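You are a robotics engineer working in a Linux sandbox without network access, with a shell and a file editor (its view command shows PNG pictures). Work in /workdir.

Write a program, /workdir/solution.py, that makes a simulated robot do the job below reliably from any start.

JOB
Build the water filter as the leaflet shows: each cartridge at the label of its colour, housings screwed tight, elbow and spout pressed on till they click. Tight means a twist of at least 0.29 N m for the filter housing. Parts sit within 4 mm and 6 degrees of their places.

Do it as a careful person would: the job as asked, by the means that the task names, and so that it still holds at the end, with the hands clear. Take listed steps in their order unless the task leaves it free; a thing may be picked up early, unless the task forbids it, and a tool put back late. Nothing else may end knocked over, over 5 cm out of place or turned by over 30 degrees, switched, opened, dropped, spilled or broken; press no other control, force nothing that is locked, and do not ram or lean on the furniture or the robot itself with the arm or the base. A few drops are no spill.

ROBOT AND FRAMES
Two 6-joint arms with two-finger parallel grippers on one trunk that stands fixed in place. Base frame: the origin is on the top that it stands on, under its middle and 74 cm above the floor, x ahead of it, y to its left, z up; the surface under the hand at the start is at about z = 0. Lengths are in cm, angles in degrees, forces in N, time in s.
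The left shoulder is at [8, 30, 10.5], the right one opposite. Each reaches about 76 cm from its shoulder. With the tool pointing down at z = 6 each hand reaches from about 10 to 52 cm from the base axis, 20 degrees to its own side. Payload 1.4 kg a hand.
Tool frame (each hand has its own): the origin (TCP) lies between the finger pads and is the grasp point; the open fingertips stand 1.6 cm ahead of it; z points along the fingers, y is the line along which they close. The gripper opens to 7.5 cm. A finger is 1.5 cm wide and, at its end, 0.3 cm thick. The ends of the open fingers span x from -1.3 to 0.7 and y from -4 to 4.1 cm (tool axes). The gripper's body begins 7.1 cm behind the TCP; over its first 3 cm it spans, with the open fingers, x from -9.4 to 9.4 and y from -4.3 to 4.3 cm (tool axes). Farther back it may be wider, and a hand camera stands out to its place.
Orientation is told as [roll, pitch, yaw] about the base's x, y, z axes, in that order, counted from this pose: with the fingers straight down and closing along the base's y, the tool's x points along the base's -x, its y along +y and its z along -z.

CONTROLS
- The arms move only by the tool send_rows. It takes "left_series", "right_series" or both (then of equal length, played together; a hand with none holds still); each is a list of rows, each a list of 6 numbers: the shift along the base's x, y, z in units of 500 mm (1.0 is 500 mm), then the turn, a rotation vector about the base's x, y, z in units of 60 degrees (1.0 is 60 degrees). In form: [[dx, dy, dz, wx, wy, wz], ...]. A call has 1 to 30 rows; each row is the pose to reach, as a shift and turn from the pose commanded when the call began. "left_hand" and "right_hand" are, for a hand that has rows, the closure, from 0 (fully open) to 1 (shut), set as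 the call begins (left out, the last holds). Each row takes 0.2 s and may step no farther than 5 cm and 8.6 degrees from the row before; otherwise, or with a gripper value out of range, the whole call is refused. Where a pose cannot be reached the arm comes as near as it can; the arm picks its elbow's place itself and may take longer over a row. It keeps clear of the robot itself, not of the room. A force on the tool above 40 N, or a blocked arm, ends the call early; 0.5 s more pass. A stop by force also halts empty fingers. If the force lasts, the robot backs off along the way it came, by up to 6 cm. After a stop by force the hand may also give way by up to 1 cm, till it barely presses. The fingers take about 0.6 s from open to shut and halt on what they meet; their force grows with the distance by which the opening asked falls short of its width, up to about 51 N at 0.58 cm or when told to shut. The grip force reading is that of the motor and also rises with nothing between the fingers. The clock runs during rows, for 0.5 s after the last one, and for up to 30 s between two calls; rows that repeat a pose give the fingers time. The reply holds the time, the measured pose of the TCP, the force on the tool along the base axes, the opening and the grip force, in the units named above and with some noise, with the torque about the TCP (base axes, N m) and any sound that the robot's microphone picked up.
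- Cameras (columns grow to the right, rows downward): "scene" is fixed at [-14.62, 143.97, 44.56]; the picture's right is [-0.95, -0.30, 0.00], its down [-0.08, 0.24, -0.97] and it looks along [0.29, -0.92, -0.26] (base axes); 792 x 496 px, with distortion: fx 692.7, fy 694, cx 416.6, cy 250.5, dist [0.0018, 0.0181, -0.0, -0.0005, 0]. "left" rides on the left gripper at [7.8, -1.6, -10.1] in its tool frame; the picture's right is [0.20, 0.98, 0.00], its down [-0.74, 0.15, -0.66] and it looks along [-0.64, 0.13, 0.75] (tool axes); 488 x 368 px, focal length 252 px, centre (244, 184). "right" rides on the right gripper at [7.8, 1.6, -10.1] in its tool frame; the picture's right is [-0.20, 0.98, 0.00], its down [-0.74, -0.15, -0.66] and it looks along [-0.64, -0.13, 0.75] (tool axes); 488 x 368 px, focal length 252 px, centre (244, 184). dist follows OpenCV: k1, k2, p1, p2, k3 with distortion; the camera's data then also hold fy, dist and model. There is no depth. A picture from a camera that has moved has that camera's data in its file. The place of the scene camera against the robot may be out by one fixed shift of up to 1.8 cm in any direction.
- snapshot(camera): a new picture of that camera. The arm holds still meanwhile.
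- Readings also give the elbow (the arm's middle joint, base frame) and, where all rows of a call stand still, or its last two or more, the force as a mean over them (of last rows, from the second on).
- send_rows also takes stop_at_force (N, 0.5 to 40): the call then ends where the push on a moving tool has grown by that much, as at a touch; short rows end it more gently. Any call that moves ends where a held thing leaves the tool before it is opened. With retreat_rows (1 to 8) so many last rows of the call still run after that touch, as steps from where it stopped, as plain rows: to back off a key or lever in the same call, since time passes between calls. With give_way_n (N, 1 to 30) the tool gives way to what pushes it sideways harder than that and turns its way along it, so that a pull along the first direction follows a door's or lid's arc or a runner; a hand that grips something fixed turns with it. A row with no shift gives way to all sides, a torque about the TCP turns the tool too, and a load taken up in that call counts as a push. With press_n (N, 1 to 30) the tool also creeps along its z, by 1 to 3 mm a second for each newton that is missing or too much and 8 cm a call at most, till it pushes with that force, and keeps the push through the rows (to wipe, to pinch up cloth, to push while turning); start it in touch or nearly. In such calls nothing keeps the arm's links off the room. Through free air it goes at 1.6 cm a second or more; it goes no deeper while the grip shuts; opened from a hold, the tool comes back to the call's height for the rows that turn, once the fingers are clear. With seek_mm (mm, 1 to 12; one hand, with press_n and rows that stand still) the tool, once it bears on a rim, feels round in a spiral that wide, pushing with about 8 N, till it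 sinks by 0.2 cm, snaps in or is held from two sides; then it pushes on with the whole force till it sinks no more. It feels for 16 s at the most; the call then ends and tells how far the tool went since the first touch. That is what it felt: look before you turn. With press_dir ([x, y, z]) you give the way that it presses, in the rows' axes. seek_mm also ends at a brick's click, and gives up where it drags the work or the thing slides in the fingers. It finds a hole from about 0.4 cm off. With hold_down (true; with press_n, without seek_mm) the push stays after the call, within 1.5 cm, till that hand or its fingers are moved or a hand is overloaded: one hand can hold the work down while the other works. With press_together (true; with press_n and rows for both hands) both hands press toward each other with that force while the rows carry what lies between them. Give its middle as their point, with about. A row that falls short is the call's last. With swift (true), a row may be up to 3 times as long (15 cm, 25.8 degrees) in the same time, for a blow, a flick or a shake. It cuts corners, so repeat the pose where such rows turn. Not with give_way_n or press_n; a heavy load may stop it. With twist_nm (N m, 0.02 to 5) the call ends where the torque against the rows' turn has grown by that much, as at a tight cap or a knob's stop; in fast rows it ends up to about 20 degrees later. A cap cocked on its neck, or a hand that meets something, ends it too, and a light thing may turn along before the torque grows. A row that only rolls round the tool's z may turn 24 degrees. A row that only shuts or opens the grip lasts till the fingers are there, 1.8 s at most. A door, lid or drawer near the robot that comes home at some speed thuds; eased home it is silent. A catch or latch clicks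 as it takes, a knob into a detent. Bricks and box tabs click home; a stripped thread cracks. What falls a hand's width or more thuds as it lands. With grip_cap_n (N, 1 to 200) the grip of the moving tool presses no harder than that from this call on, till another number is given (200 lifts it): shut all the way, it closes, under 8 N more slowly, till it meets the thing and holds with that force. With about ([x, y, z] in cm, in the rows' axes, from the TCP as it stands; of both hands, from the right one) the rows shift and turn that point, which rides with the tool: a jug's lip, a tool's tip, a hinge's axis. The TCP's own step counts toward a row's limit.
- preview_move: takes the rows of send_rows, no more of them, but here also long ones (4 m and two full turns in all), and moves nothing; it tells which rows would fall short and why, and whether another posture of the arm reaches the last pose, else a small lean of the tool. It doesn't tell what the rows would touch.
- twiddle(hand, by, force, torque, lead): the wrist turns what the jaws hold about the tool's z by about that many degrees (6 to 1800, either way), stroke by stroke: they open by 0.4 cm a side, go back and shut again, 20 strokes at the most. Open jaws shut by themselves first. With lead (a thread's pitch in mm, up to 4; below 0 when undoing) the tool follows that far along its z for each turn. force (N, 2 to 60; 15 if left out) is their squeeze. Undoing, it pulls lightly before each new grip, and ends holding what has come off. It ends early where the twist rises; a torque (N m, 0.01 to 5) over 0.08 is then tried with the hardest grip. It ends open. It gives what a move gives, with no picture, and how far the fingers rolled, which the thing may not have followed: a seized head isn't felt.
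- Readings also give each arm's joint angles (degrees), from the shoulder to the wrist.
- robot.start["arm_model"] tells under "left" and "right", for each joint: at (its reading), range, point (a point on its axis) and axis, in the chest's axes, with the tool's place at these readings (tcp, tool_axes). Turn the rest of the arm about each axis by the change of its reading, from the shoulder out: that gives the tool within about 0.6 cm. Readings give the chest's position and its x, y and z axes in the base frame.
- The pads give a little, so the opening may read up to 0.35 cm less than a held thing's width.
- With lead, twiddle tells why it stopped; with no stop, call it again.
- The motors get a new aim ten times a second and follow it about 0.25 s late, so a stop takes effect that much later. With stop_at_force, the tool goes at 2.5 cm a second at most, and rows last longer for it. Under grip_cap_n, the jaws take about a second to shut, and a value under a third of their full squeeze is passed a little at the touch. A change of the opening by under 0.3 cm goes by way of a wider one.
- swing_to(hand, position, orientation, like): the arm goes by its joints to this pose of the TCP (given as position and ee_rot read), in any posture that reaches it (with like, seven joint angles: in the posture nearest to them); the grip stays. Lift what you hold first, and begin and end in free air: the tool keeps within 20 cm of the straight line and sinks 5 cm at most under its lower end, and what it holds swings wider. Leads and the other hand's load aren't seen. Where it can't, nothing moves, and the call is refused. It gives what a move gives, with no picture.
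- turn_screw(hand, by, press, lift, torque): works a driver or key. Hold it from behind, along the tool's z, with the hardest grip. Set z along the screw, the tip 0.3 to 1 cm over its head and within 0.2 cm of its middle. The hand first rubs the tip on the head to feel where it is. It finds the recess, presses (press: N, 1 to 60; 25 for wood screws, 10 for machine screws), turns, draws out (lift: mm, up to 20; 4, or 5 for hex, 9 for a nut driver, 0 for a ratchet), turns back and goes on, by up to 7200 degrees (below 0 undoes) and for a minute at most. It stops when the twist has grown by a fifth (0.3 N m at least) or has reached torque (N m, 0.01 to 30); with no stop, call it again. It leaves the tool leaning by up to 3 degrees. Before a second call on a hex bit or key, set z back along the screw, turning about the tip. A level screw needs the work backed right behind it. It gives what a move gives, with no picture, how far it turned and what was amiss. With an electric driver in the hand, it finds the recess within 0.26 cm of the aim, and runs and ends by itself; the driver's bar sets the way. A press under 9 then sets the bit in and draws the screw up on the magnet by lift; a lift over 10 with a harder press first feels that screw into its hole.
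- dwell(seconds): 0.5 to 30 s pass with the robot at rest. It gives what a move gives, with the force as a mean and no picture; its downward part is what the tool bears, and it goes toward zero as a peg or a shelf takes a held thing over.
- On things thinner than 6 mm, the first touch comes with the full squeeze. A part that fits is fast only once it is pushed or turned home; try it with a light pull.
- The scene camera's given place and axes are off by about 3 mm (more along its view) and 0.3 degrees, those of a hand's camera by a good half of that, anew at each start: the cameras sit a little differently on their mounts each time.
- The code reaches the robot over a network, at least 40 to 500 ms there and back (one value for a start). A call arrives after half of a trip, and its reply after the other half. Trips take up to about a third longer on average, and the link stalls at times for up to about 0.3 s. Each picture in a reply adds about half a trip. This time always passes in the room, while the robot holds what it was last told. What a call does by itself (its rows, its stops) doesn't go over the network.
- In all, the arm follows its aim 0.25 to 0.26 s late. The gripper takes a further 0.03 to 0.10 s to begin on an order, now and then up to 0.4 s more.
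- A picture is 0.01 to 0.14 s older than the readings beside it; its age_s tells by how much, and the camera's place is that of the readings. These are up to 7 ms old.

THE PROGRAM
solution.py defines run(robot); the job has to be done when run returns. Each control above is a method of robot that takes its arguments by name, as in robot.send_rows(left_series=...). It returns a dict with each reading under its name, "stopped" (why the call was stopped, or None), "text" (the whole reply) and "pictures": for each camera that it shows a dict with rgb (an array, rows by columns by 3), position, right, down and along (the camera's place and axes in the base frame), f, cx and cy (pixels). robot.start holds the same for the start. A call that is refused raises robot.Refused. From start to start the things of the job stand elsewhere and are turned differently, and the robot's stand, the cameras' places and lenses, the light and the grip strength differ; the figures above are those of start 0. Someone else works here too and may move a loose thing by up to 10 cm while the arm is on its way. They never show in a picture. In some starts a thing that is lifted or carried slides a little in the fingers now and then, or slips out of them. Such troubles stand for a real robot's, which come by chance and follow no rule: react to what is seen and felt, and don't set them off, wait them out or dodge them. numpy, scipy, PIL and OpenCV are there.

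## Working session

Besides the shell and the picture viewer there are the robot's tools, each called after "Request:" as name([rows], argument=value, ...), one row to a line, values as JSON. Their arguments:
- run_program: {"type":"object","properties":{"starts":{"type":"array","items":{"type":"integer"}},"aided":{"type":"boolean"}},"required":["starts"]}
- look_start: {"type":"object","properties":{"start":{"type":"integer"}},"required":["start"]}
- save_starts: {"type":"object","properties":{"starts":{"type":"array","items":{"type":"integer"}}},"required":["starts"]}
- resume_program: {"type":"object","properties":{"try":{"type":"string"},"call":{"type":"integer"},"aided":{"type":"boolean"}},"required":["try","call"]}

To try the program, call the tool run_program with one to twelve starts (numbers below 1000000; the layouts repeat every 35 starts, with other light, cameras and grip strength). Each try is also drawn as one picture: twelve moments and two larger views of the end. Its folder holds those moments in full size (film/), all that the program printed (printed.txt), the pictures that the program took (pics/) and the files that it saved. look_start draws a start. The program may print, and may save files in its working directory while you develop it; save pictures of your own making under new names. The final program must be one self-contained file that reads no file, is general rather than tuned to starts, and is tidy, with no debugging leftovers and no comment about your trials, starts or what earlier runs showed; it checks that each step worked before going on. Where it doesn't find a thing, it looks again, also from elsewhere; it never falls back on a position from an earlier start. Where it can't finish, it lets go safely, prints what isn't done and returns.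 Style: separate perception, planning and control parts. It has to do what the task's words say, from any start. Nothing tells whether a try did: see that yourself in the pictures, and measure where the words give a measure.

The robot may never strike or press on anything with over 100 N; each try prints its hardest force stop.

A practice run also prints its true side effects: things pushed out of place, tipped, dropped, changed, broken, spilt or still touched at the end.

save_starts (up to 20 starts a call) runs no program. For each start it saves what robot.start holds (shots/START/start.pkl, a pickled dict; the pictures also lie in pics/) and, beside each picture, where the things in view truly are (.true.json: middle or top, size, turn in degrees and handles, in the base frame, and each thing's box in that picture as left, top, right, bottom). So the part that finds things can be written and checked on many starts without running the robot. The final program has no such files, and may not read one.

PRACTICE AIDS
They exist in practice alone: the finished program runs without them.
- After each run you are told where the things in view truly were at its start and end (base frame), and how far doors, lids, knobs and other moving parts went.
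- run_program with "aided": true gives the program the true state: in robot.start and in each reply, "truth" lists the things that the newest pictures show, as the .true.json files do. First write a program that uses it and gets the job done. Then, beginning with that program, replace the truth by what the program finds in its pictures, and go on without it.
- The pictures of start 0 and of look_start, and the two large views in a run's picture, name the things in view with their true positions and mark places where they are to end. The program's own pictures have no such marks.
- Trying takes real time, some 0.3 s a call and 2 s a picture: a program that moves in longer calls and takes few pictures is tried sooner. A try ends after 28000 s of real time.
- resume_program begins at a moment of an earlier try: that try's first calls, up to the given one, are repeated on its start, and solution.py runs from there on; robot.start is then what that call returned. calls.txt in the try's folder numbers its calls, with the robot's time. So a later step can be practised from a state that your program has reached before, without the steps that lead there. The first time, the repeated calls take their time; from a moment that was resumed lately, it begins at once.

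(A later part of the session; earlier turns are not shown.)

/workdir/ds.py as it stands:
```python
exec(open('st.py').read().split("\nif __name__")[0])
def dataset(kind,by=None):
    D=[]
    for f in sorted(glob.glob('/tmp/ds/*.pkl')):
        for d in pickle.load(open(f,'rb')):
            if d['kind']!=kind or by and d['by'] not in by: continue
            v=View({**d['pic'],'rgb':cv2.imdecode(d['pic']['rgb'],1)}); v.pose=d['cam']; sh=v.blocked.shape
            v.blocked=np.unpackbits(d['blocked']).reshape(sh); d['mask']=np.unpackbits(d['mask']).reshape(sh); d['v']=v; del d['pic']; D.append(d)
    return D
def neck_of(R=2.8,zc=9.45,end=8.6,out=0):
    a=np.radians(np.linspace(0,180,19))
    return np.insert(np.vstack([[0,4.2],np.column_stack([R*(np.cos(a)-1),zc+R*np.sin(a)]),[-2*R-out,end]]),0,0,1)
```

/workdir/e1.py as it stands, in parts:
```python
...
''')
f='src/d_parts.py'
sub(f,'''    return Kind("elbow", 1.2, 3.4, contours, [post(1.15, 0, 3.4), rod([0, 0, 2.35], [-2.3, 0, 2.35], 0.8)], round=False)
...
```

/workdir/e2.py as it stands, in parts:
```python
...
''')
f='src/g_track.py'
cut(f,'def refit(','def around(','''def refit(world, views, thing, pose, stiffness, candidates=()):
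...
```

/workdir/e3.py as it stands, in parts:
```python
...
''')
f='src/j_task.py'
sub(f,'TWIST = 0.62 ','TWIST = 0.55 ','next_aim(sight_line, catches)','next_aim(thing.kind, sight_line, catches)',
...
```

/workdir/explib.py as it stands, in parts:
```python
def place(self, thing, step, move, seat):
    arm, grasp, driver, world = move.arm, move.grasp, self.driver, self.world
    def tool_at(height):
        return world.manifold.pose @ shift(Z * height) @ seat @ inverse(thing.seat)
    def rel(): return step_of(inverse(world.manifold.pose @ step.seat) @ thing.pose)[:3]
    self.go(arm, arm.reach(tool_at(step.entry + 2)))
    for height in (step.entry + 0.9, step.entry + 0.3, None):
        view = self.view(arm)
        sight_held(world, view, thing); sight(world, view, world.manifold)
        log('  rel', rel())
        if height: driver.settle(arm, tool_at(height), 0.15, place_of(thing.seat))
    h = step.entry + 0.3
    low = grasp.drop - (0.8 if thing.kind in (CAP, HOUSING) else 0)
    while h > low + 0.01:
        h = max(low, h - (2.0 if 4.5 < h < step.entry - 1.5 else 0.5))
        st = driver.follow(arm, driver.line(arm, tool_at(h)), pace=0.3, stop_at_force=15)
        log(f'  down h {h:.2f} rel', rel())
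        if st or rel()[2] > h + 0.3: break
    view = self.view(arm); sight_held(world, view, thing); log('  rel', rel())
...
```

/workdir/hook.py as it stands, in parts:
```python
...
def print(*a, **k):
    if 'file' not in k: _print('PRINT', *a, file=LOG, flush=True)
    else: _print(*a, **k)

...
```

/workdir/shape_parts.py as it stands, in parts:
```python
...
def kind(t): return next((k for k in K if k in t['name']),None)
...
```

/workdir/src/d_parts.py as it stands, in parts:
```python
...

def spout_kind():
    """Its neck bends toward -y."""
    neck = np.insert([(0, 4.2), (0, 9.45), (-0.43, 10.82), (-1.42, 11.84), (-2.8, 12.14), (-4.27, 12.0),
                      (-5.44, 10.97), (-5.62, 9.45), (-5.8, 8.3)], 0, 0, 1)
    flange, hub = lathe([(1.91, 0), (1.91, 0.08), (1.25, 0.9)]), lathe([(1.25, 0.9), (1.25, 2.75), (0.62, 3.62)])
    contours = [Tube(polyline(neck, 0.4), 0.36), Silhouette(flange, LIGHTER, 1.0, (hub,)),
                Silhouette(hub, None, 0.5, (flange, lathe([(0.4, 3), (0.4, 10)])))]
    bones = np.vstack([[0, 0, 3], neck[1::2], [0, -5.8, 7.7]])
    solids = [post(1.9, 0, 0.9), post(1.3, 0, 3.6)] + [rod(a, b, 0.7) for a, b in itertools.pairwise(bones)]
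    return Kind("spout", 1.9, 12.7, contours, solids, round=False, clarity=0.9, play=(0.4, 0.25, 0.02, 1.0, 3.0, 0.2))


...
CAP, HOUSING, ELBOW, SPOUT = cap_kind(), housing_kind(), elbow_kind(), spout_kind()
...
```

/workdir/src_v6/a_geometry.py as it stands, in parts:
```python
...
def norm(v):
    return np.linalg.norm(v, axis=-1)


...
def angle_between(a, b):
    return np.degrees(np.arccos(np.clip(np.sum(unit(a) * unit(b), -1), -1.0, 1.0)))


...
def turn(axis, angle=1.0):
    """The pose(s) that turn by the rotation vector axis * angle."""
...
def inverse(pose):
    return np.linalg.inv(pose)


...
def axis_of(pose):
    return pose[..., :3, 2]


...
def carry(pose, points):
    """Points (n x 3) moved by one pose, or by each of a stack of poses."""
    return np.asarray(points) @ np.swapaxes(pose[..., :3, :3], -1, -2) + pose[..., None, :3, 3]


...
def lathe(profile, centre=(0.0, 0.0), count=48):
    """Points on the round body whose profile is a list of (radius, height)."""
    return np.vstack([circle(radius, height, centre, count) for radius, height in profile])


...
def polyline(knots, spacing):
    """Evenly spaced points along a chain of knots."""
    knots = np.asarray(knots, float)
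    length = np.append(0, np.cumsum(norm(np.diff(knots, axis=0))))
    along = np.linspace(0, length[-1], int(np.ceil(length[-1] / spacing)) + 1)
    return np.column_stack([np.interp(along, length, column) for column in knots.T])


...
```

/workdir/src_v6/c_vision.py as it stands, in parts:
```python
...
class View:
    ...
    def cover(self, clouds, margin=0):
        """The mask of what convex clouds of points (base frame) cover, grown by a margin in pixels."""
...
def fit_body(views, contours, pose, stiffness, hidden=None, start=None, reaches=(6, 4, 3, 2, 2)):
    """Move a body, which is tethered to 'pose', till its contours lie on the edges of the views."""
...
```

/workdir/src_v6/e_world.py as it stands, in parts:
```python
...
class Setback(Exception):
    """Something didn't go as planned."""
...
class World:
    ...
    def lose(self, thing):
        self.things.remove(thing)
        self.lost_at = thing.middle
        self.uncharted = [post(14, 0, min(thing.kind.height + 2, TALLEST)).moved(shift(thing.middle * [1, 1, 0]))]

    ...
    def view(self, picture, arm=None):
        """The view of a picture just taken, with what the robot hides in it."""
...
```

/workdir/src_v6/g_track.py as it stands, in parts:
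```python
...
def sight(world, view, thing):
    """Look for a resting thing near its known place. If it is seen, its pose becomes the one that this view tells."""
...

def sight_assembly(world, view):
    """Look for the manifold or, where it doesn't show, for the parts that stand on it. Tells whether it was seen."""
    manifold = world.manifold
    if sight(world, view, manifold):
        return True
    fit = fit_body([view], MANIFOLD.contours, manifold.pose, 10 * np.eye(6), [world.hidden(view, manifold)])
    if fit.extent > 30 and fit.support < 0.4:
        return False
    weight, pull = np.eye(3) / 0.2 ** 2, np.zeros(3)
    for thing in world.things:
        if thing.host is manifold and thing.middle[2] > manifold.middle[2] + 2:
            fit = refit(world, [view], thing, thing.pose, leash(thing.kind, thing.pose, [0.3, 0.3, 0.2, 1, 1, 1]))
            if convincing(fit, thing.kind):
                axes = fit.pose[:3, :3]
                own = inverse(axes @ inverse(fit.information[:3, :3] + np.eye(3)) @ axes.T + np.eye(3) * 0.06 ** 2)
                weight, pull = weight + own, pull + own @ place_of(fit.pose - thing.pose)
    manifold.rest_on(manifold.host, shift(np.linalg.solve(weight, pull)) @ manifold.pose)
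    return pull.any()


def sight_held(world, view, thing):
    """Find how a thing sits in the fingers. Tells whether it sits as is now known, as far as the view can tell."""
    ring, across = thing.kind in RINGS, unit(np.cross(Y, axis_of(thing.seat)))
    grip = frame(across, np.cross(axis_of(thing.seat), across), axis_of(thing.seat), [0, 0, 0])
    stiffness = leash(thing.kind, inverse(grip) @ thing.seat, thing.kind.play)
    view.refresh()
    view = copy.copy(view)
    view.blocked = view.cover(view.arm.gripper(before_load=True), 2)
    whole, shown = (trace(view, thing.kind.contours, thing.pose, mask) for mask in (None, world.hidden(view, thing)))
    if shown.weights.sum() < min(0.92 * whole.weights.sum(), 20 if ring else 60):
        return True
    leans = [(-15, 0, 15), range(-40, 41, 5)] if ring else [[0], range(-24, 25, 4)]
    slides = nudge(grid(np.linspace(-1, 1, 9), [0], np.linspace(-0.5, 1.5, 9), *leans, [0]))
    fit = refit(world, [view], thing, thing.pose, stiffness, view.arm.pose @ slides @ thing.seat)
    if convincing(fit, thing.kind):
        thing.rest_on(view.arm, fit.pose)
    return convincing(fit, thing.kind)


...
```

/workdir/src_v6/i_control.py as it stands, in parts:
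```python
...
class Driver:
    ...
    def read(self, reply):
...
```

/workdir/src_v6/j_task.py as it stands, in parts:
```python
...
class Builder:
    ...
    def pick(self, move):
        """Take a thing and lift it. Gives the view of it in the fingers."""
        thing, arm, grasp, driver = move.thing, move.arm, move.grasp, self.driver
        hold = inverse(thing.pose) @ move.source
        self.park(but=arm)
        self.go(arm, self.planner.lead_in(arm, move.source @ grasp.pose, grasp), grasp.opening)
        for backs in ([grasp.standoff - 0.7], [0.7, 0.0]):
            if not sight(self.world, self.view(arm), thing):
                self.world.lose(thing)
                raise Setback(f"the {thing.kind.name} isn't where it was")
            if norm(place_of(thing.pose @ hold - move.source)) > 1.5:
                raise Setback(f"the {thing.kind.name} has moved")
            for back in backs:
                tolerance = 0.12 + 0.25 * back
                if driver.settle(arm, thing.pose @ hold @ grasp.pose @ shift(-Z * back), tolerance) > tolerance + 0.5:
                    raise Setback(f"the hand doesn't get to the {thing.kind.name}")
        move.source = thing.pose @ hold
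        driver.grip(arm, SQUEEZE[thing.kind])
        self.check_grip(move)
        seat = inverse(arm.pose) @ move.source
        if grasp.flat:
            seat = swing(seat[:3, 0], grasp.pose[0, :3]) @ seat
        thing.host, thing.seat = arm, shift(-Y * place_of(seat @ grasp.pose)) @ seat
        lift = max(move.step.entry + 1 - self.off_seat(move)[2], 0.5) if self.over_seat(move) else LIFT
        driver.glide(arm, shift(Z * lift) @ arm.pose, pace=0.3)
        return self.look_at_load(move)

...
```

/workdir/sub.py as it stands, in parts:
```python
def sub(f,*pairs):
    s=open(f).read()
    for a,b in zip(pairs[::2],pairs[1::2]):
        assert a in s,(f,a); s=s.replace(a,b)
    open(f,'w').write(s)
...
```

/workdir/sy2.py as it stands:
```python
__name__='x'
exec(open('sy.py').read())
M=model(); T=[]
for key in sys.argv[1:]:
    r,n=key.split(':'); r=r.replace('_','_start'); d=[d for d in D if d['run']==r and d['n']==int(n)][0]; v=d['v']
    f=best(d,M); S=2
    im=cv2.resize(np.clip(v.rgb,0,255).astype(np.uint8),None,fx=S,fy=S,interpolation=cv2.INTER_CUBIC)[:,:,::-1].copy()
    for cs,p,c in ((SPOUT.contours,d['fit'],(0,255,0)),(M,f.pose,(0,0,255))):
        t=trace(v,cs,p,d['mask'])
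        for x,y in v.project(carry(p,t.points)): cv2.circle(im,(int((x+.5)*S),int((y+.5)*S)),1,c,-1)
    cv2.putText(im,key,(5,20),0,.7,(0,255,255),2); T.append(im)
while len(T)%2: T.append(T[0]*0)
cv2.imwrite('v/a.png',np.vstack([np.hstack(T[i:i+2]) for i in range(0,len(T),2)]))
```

```bash
cd /workdir; cat sub.py; grep -n "def ball\|def lathe\|def circle\|def polyline\|def carry\|def rod\|def grid" -A7 src/a_geometry.py | head -80; grep -n "def landmark" -A16 src/e_world.py; grep -n "def rest_on" -A8 src/e_world.py
```

```text
def sub(f,*pairs):
    s=open(f).read()
    for a,b in zip(pairs[::2],pairs[1::2]):
        assert a in s,(f,a); s=s.replace(a,b)
    open(f,'w').write(s)
def cut(f,a,b,new):
    s=open(f).read(); i=s.index(a); j=s.index(b,i+1) if b else len(s)
    open(f,'w').write(s[:i]+new+s[j:])
90:def carry(pose, points):
91-    """Points (n x 3) moved by one pose, or by each of a stack of poses."""
92-    return np.asarray(points) @ np.swapaxes(pose[..., :3, :3], -1, -2) + pose[..., None, :3, 3]
93-
94-
95-def nudge(step):
96-    """The pose(s) of a step: three shifts and a rotation vector."""
97-    step = np.asarray(step, float)
--
127:def circle(radius, height, centre=(0.0, 0.0), count=48):
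128-    angles = np.arange(count) * 2 * np.pi / count
129-    return np.column_stack([centre[0] + radius * np.cos(angles), centre[1] + radius * np.sin(angles),
130-                            np.full(count, height)])
131-
132-
133:def lathe(profile, centre=(0.0, 0.0), count=48):
134-    """Points on the round body whose profile is a list of (radius, height)."""
135-    return np.vstack([circle(radius, height, centre, count) for radius, height in profile])
136-
137-
138:def grid(*ranges):
139-    return np.array(list(itertools.product(*ranges)), float)
140-
141-
142-def rounded_rectangle(half_x, half_y, radius, height):
143-    arc = circle(radius, height)
144-    return np.vstack([arc + [x * (half_x - radius), y * (half_y - radius), 0] for x, y in grid((-1, 1), (-1, 1))])
145-
--
147:def polyline(knots, spacing):
148-    """Evenly spaced points along a chain of knots."""
149-    knots = np.asarray(knots, float)
150-    length = np.append(0, np.cumsum(norm(np.diff(knots, axis=0))))
151-    along = np.linspace(0, length[-1], int(np.ceil(length[-1] / spacing)) + 1)
152-    return np.column_stack([np.interp(along, length, column) for column in knots.T])
153-
154-
--
185:def rod(start, end, radius):
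186-    way = np.subtract(end, start)
187-    return Solid(shift(np.add(start, end) / 2) @ swing(Z, way), np.array([radius, radius, norm(way) / 2]), radius)
188-
189-
190-def post(radius, low, high, x=0.0):
191-    return rod([x, 0, low], [x, 0, high], radius)
192-
--
194:def ball_gaps(centres, radii, solids, far):
195-    """The distance of each ball from the nearest solid, up to 'far'."""
196-    points, sizes = centres.reshape(-1, 3), np.broadcast_to(radii, centres.shape[:-1]).ravel()
197-    low, high = (points.T - sizes - far).copy(), (points.T + sizes + far).copy()
198-    lowest, highest = low.min(1), high.max(1)
199-    gaps = np.full(len(points), far)
200-    for solid in solids:
201-        least, most = solid.bounds()
123:    def landmark(self, kind, pose):
124-        """A landmark for a thing seen at this pose. Where the ground tells its height and tilt, they are kept to."""
125-        if kind is MANIFOLD or kind.may_lie and lying(pose):
126-            up, feet, rise = Z, grid((-16, 16), (-5, 5), [0]), MANIFOLD_DEPTH
127-            if lying(pose):
128-                up, feet, rise = axis_of(pose) * [1, 1, 0], np.arange(-0.5, kind.height + 1)[:, None] * Z, kind.radius
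129-            level = about(place_of(pose), swing(axis_of(pose), up)) @ pose
130-            heights = self.floor(carry(level, feet))
131-            level[2, 3] = heights[0] + rise
132-            rests = [] if np.ptp(heights) else [level]
133-        else:
134-            rests = self.rests(kind, pose)
135-        rest = min(rests, default=None,
136-                   key=lambda rest: angle_between(axis_of(rest), axis_of(pose)) + 3 * abs(rest[2, 3] - pose[2, 3]))
137-        if rest is None or pose[2, 3] > rest[2, 3] + 1.0 or angle_between(axis_of(rest), axis_of(pose)) > 12:
138-            return adrift(kind, pose)
139-        height, tilt = (0.2, 4) if len(rests) > 1 else (0.1, 1.5) if 0.6 < rest[2, 2] < 0.999 else (0.04, 0.3)
33:    def rest_on(self, host, pose):
34-        self.host, self.seat = host, inverse(host.pose) @ pose
35-
36-
37-def leash(kind, pose, spread):
38-    """A tether that also keeps a round thing from spinning, which no picture would show."""
39-    return tether(pose, spread) + np.diag([0, 0, 0, 0, 0, 100.0 * kind.round])
40-
41-
```

```bash
cd /workdir; python - <<'E'
from sub import *
sub('src/d_parts.py','''def spout_kind():
    """Its neck bends toward -y."""
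    neck = np.insert([(0, 4.2), (0, 9.45), (-0.43, 10.82), (-1.42, 11.84), (-2.8, 12.14), (-4.27, 12.0),
                      (-5.44, 10.97), (-5.62, 9.45), (-5.8, 8.3)], 0, 0, 1)
''','''NECK = np.insert([(0, 4.2), (0, 9.45), (-0.43, 10.82), (-1.42, 11.84), (-2.8, 12.2), (-4.25, 11.95), (-5.3, 10.9),
                  (-5.62, 9.45), (-5.66, 8.3)], 0, 0, 1)


def spout_kind():
    """Its neck bends toward -y."""
''','polyline(neck, 0.4)','polyline(NECK, 0.4)','neck[1::2]','NECK[1::2]')
sub('src/g_track.py','''def sight_assembly(''','''def sight_neck(world, view, spout):
    """Reflections in a spout's neck look like its outline. A close view tells the turn that covers all of them."""
    detail = norm(np.hypot(*np.gradient(cv2.GaussianBlur(view.rgb, (0, 0), 1.1), axis=(0, 1))))
    detail = (detail / (detail + 5) - 0.35) * ((view.blocked | world.hidden(view, spout)) == 0)
    ball = lathe([(0.2, -0.32), (0.37, 0), (0.2, 0.32)], count=12)
    pieces = np.array([np.vstack([a + ball, b + ball]) for a, b in itertools.pairwise(NECK[1:])])
    angles = np.linspace(-10, 10, 41)
    poses = spout.pose @ turn(Z, angles)
    covered = np.array([np.sum(detail * view.cover(carry(pose, pieces), 1)) for pose in poses])
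    if covered.max() > covered[np.abs(angles) < 1.6].max() + 25:
        spout.rest_on(spout.host, poses[covered.argmax()])


def sight_assembly(''')
E
python build.py truthlib.py hook.py; cat > sy5.py <<'E'
exec(open('ds.py').read())
import collections
D=dataset('spout',['sight','sight_held'])
class Wd:
    def hidden(s,v,t): return d['mask']
class Th:
    host=None
    def rest_on(s,h,p): s.pose=p
src=open('src/g_track.py').read(); i=src.index('def sight_neck'); exec(src[i:src.index('    if covered.max()')]+'    return angles[covered.argmax()], covered.max() - covered[np.abs(angles) < 1.6].max()')
o=[]
for d,e in zip(D,D[1:]):
    if d['by']=='sight' and e['by']=='sight_held' and angle_between(axis_of(d['fit']),Z)<10:
        f=fit_body([d['v']],SPOUT.contours,d['pose'],d['stiff'],[d['mask']],start=d['fit'])
        t=Th(); t.pose=f.pose; a,g=sight_neck(Wd(),d['v'],t); ey=carry(inverse(d['fit']),[d['v'].eye])[0]
        o.append(f"{d['run'][:4]+d['run'][9:]}:{d['n']} {ey.round().astype(int)} {d['sup']:.2f}>{f.support:.2f} {a:+.1f}({g:.0f})".ljust(52))
for i in range(0,len(o),3): print(*o[i:i+3])
E
python sy5.py
```

```text
019_1:661 [ 2 12 19] 0.76>0.76 +2.0(1)               019_1:682 [  2 -15  15] 0.69>0.73 +0.0(0)            019_11:930 [-17   1   6] 0.78>0.76 -10.0(17)        
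019_11:947 [ -1 -15  15] 0.56>0.60 +0.0(0)           019_13:598 [-1  0 25] 0.64>0.64 +4.0(45)             019_15:623 [  2 -12  19] 0.73>0.74 -0.5(0)          
019_16:652 [ -2 -10  22] 0.66>0.67 -0.5(0)           019_2:666 [ -2 -15  16] 0.72>0.73 +1.0(0)            019_2:683 [-2 14 18] 0.72>0.70 +1.5(0)              
019_20:751 [ -2 -14  18] 0.70>0.68 +0.5(0)           019_20:771 [-2 10 22] 0.69>0.68 -1.0(0)              019_21:674 [  2 -14  18] 0.70>0.73 -0.5(0)          
019_24:664 [  2 -14  18] 0.71>0.74 -0.5(0)           019_5:631 [ -2 -14  18] 0.69>0.73 -0.5(0)            019_5:648 [-2 14 18] 0.72>0.76 +1.0(0)              
019_7:684 [ -2 -12  20] 0.60>0.63 -0.5(0)            020_37:659 [ -1 -15  15] 0.76>0.73 +0.5(0)           020_37:677 [-2 14 18] 0.68>0.68 +0.0(0)             
020_45:628 [  2 -14  18] 0.69>0.69 +0.0(0)           020_46:638 [ 2 10 22] 0.78>0.81 +0.5(0)              020_46:655 [ -2 -10  22] 0.71>0.69 -3.0(0)          
020_53:641 [ 2 10 22] 0.74>0.73 -0.5(0)              020_53:659 [ -2 -10  22] 0.65>0.66 +0.0(0)           020_55:635 [ -2 -14  17] 0.72>0.72 +0.0(0)          
020_55:656 [-2 10 21] 0.80>0.77 +2.0(1)              020_58:614 [-2 12 20] 0.70>0.70 +1.5(0)              020_58:632 [ -2 -14  18] 0.72>0.72 +0.0(0)          
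020_61:611 [ -2 -12  20] 0.77>0.74 -1.0(0)           020_62:669 [  2 -14  18] 0.77>0.79 -1.0(0)           020_64:644 [-2 12 20] 0.76>0.77 -1.5(0)             
020_64:663 [ -1 -12  20] 0.69>0.74 +0.5(0)           020_66:655 [  2 -15  16] 0.66>0.70 -2.5(21)          020_67:635 [ 2 -8 23] 0.71>0.70 -0.5(0)             
020_67:676 [  2 -12  20] 0.73>0.72 +0.0(0)           020_69:615 [  1 -14  18] 0.74>0.75 -1.0(0)           021_100:856 [ -2 -14  17] 0.74>0.73 -1.5(0)         
021_103:787 [ -1 -12  20] 0.75>0.73 +2.0(14)         021_70:724 [  1 -14  18] 0.66>0.67 -3.0(7)           021_70:764 [ -2 -12  20] 0.71>0.71 +0.0(0)          
021_73:703 [ 2 14 15] 0.73>0.70 +1.0(0)              021_73:725 [  2 -12  20] 0.64>0.65 -1.0(0)           021_76:885 [  2 -15  15] 0.71>0.76 -2.0(2)          
021_78:812 [-2 13 18] 0.64>0.65 -1.5(0)              021_78:829 [ -2 -14  18] 0.73>0.72 +0.0(0)           021_79:723 [-1 -1 26] 0.68>0.68 +1.0(0)             
021_79:745 [-2 -8 23] 0.66>0.67 +0.0(0)              021_79:763 [ -2 -15  15] 0.70>0.69 -0.5(0)           021_82:965 [ -2 -10  22] 0.73>0.73 +0.0(0)          
021_82:1002 [ -2 -15  16] 0.75>0.73 +0.0(0)          021_84:1181 [ -2 -12  20] 0.73>0.77 +0.0(0)          021_89:832 [ 1 12 20] 0.74>0.73 -0.5(0)             
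022_12:126 [ -1 -10  22] 0.64>0.63 -0.5(0)           022_12:180 [ -2 -15  15] 0.68>0.70 +5.5(130)         022_19:157 [ 2 12 20] 0.71>0.71 +1.0(0)             
022_19:174 [  2 -14  18] 0.70>0.71 -0.5(0)           022_19:234 [ -1 -13  20] 0.67>0.64 +0.5(0)           022_2:141 [-17   2   9] 0.52>0.51 -8.5(47)          
022_2:157 [-13   9   9] 0.60>0.62 -3.5(10)           022_20:165 [ -1 -15  15] 0.68>0.69 +2.5(20)          022_20:182 [-2 10 22] 0.68>0.67 -0.5(0)             
022_20:244 [-2 14 15] 0.83>0.81 -1.5(0)              022_3:85 [ 2 10 22] 0.79>0.75 +0.0(0)                022_3:103 [  2 -12  20] 0.71>0.73 -0.5(0)           
022_3:160 [-2  5 25] 0.67>0.61 +9.5(82)              022_33:109 [ -2 -12  20] 0.68>0.69 -1.5(0)           022_6:126 [ -2 -14  18] 0.73>0.74 +0.5(0)           
022_6:167 [ -1 -14  18] 0.71>0.69 +1.5(0)            022_9:92 [-1  0 25] 0.74>0.77 +0.0(0)                022_9:108 [ -1 -10  22] 0.64>0.63 +0.5(0)           
022_9:148 [-2  2 25] 0.61>0.60 +5.0(52)             
```

```bash
cd /workdir; python - <<'E'
from sub import *
sub('src/j_task.py','''                raise Setback(f"the {thing.kind.name} has moved")
''','''                raise Setback(f"the {thing.kind.name} has moved")
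            if grasp.flat and backs[0] < 1:
                sight_neck(self.world, view, thing)
''','''            if not sight(self.world, self.view(arm), thing):
                self.world.lose(thing)
                raise Setback(f"the {thing.kind.name} isn't where it was")''','''            view = self.view(arm)
            if not sight(self.world, view, thing):
                self.world.lose(thing)
                raise Setback(f"the {thing.kind.name} isn't where it was")''')
E
python build.py truthlib.py hook.py; python sy2.py 022_3:160 022_12:180
```

```text
(no output)
```

View /workdir/v/a.png

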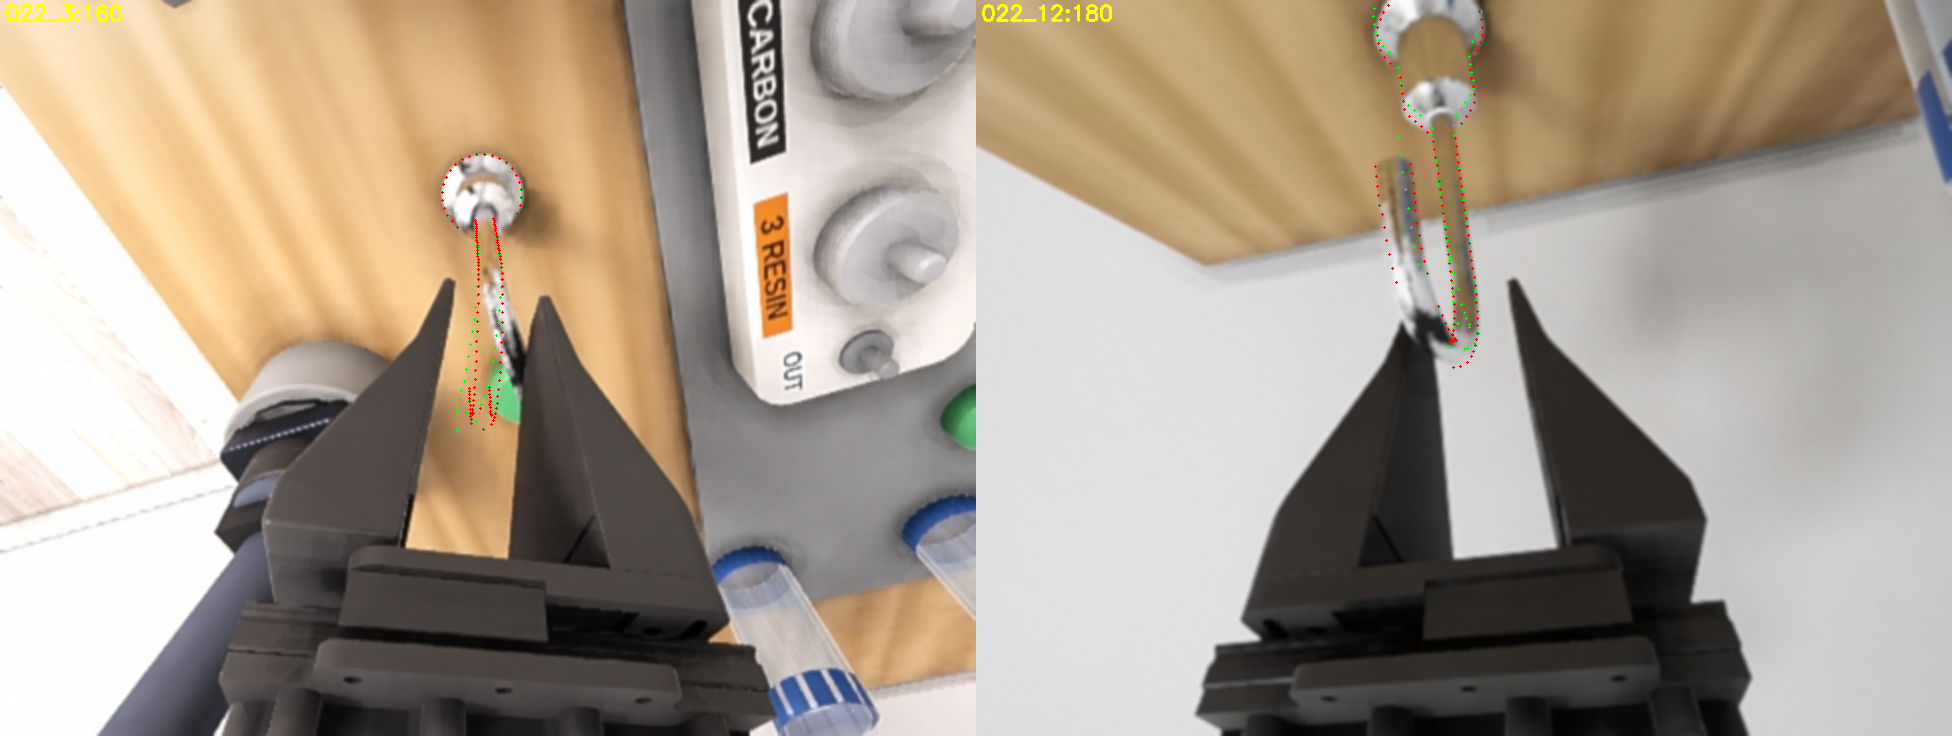

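```bash
cd /workdir; sed -i 's/np.linspace(-10, 10, 41)/np.linspace(-12, 12, 49)/' src/g_track.py; python build.py truthlib.py hook.py; rm -rf src_v7; cp -r src src_v7; df -h /workdir | tail -1; du -sh runs; grep -n "truth" hook.py | cut -c1-170
```

```text
/dev/vda        252G   14G   68G  18% /
12G	runs
11:        self.truth = robot.start.get('truth', []); self.alltruth = list(self.truth)
23:                self.truth = r.get('truth', []); self.alltruth += self.truth
34:def true_of(truth, kind, near):
35:    T = [t for t in truth if KINDS.get(t['name']) is kind]
54:    t = true_of(TAP.truth, thing.kind, mid)
106:    for t in TAP.alltruth[::-1]:
```

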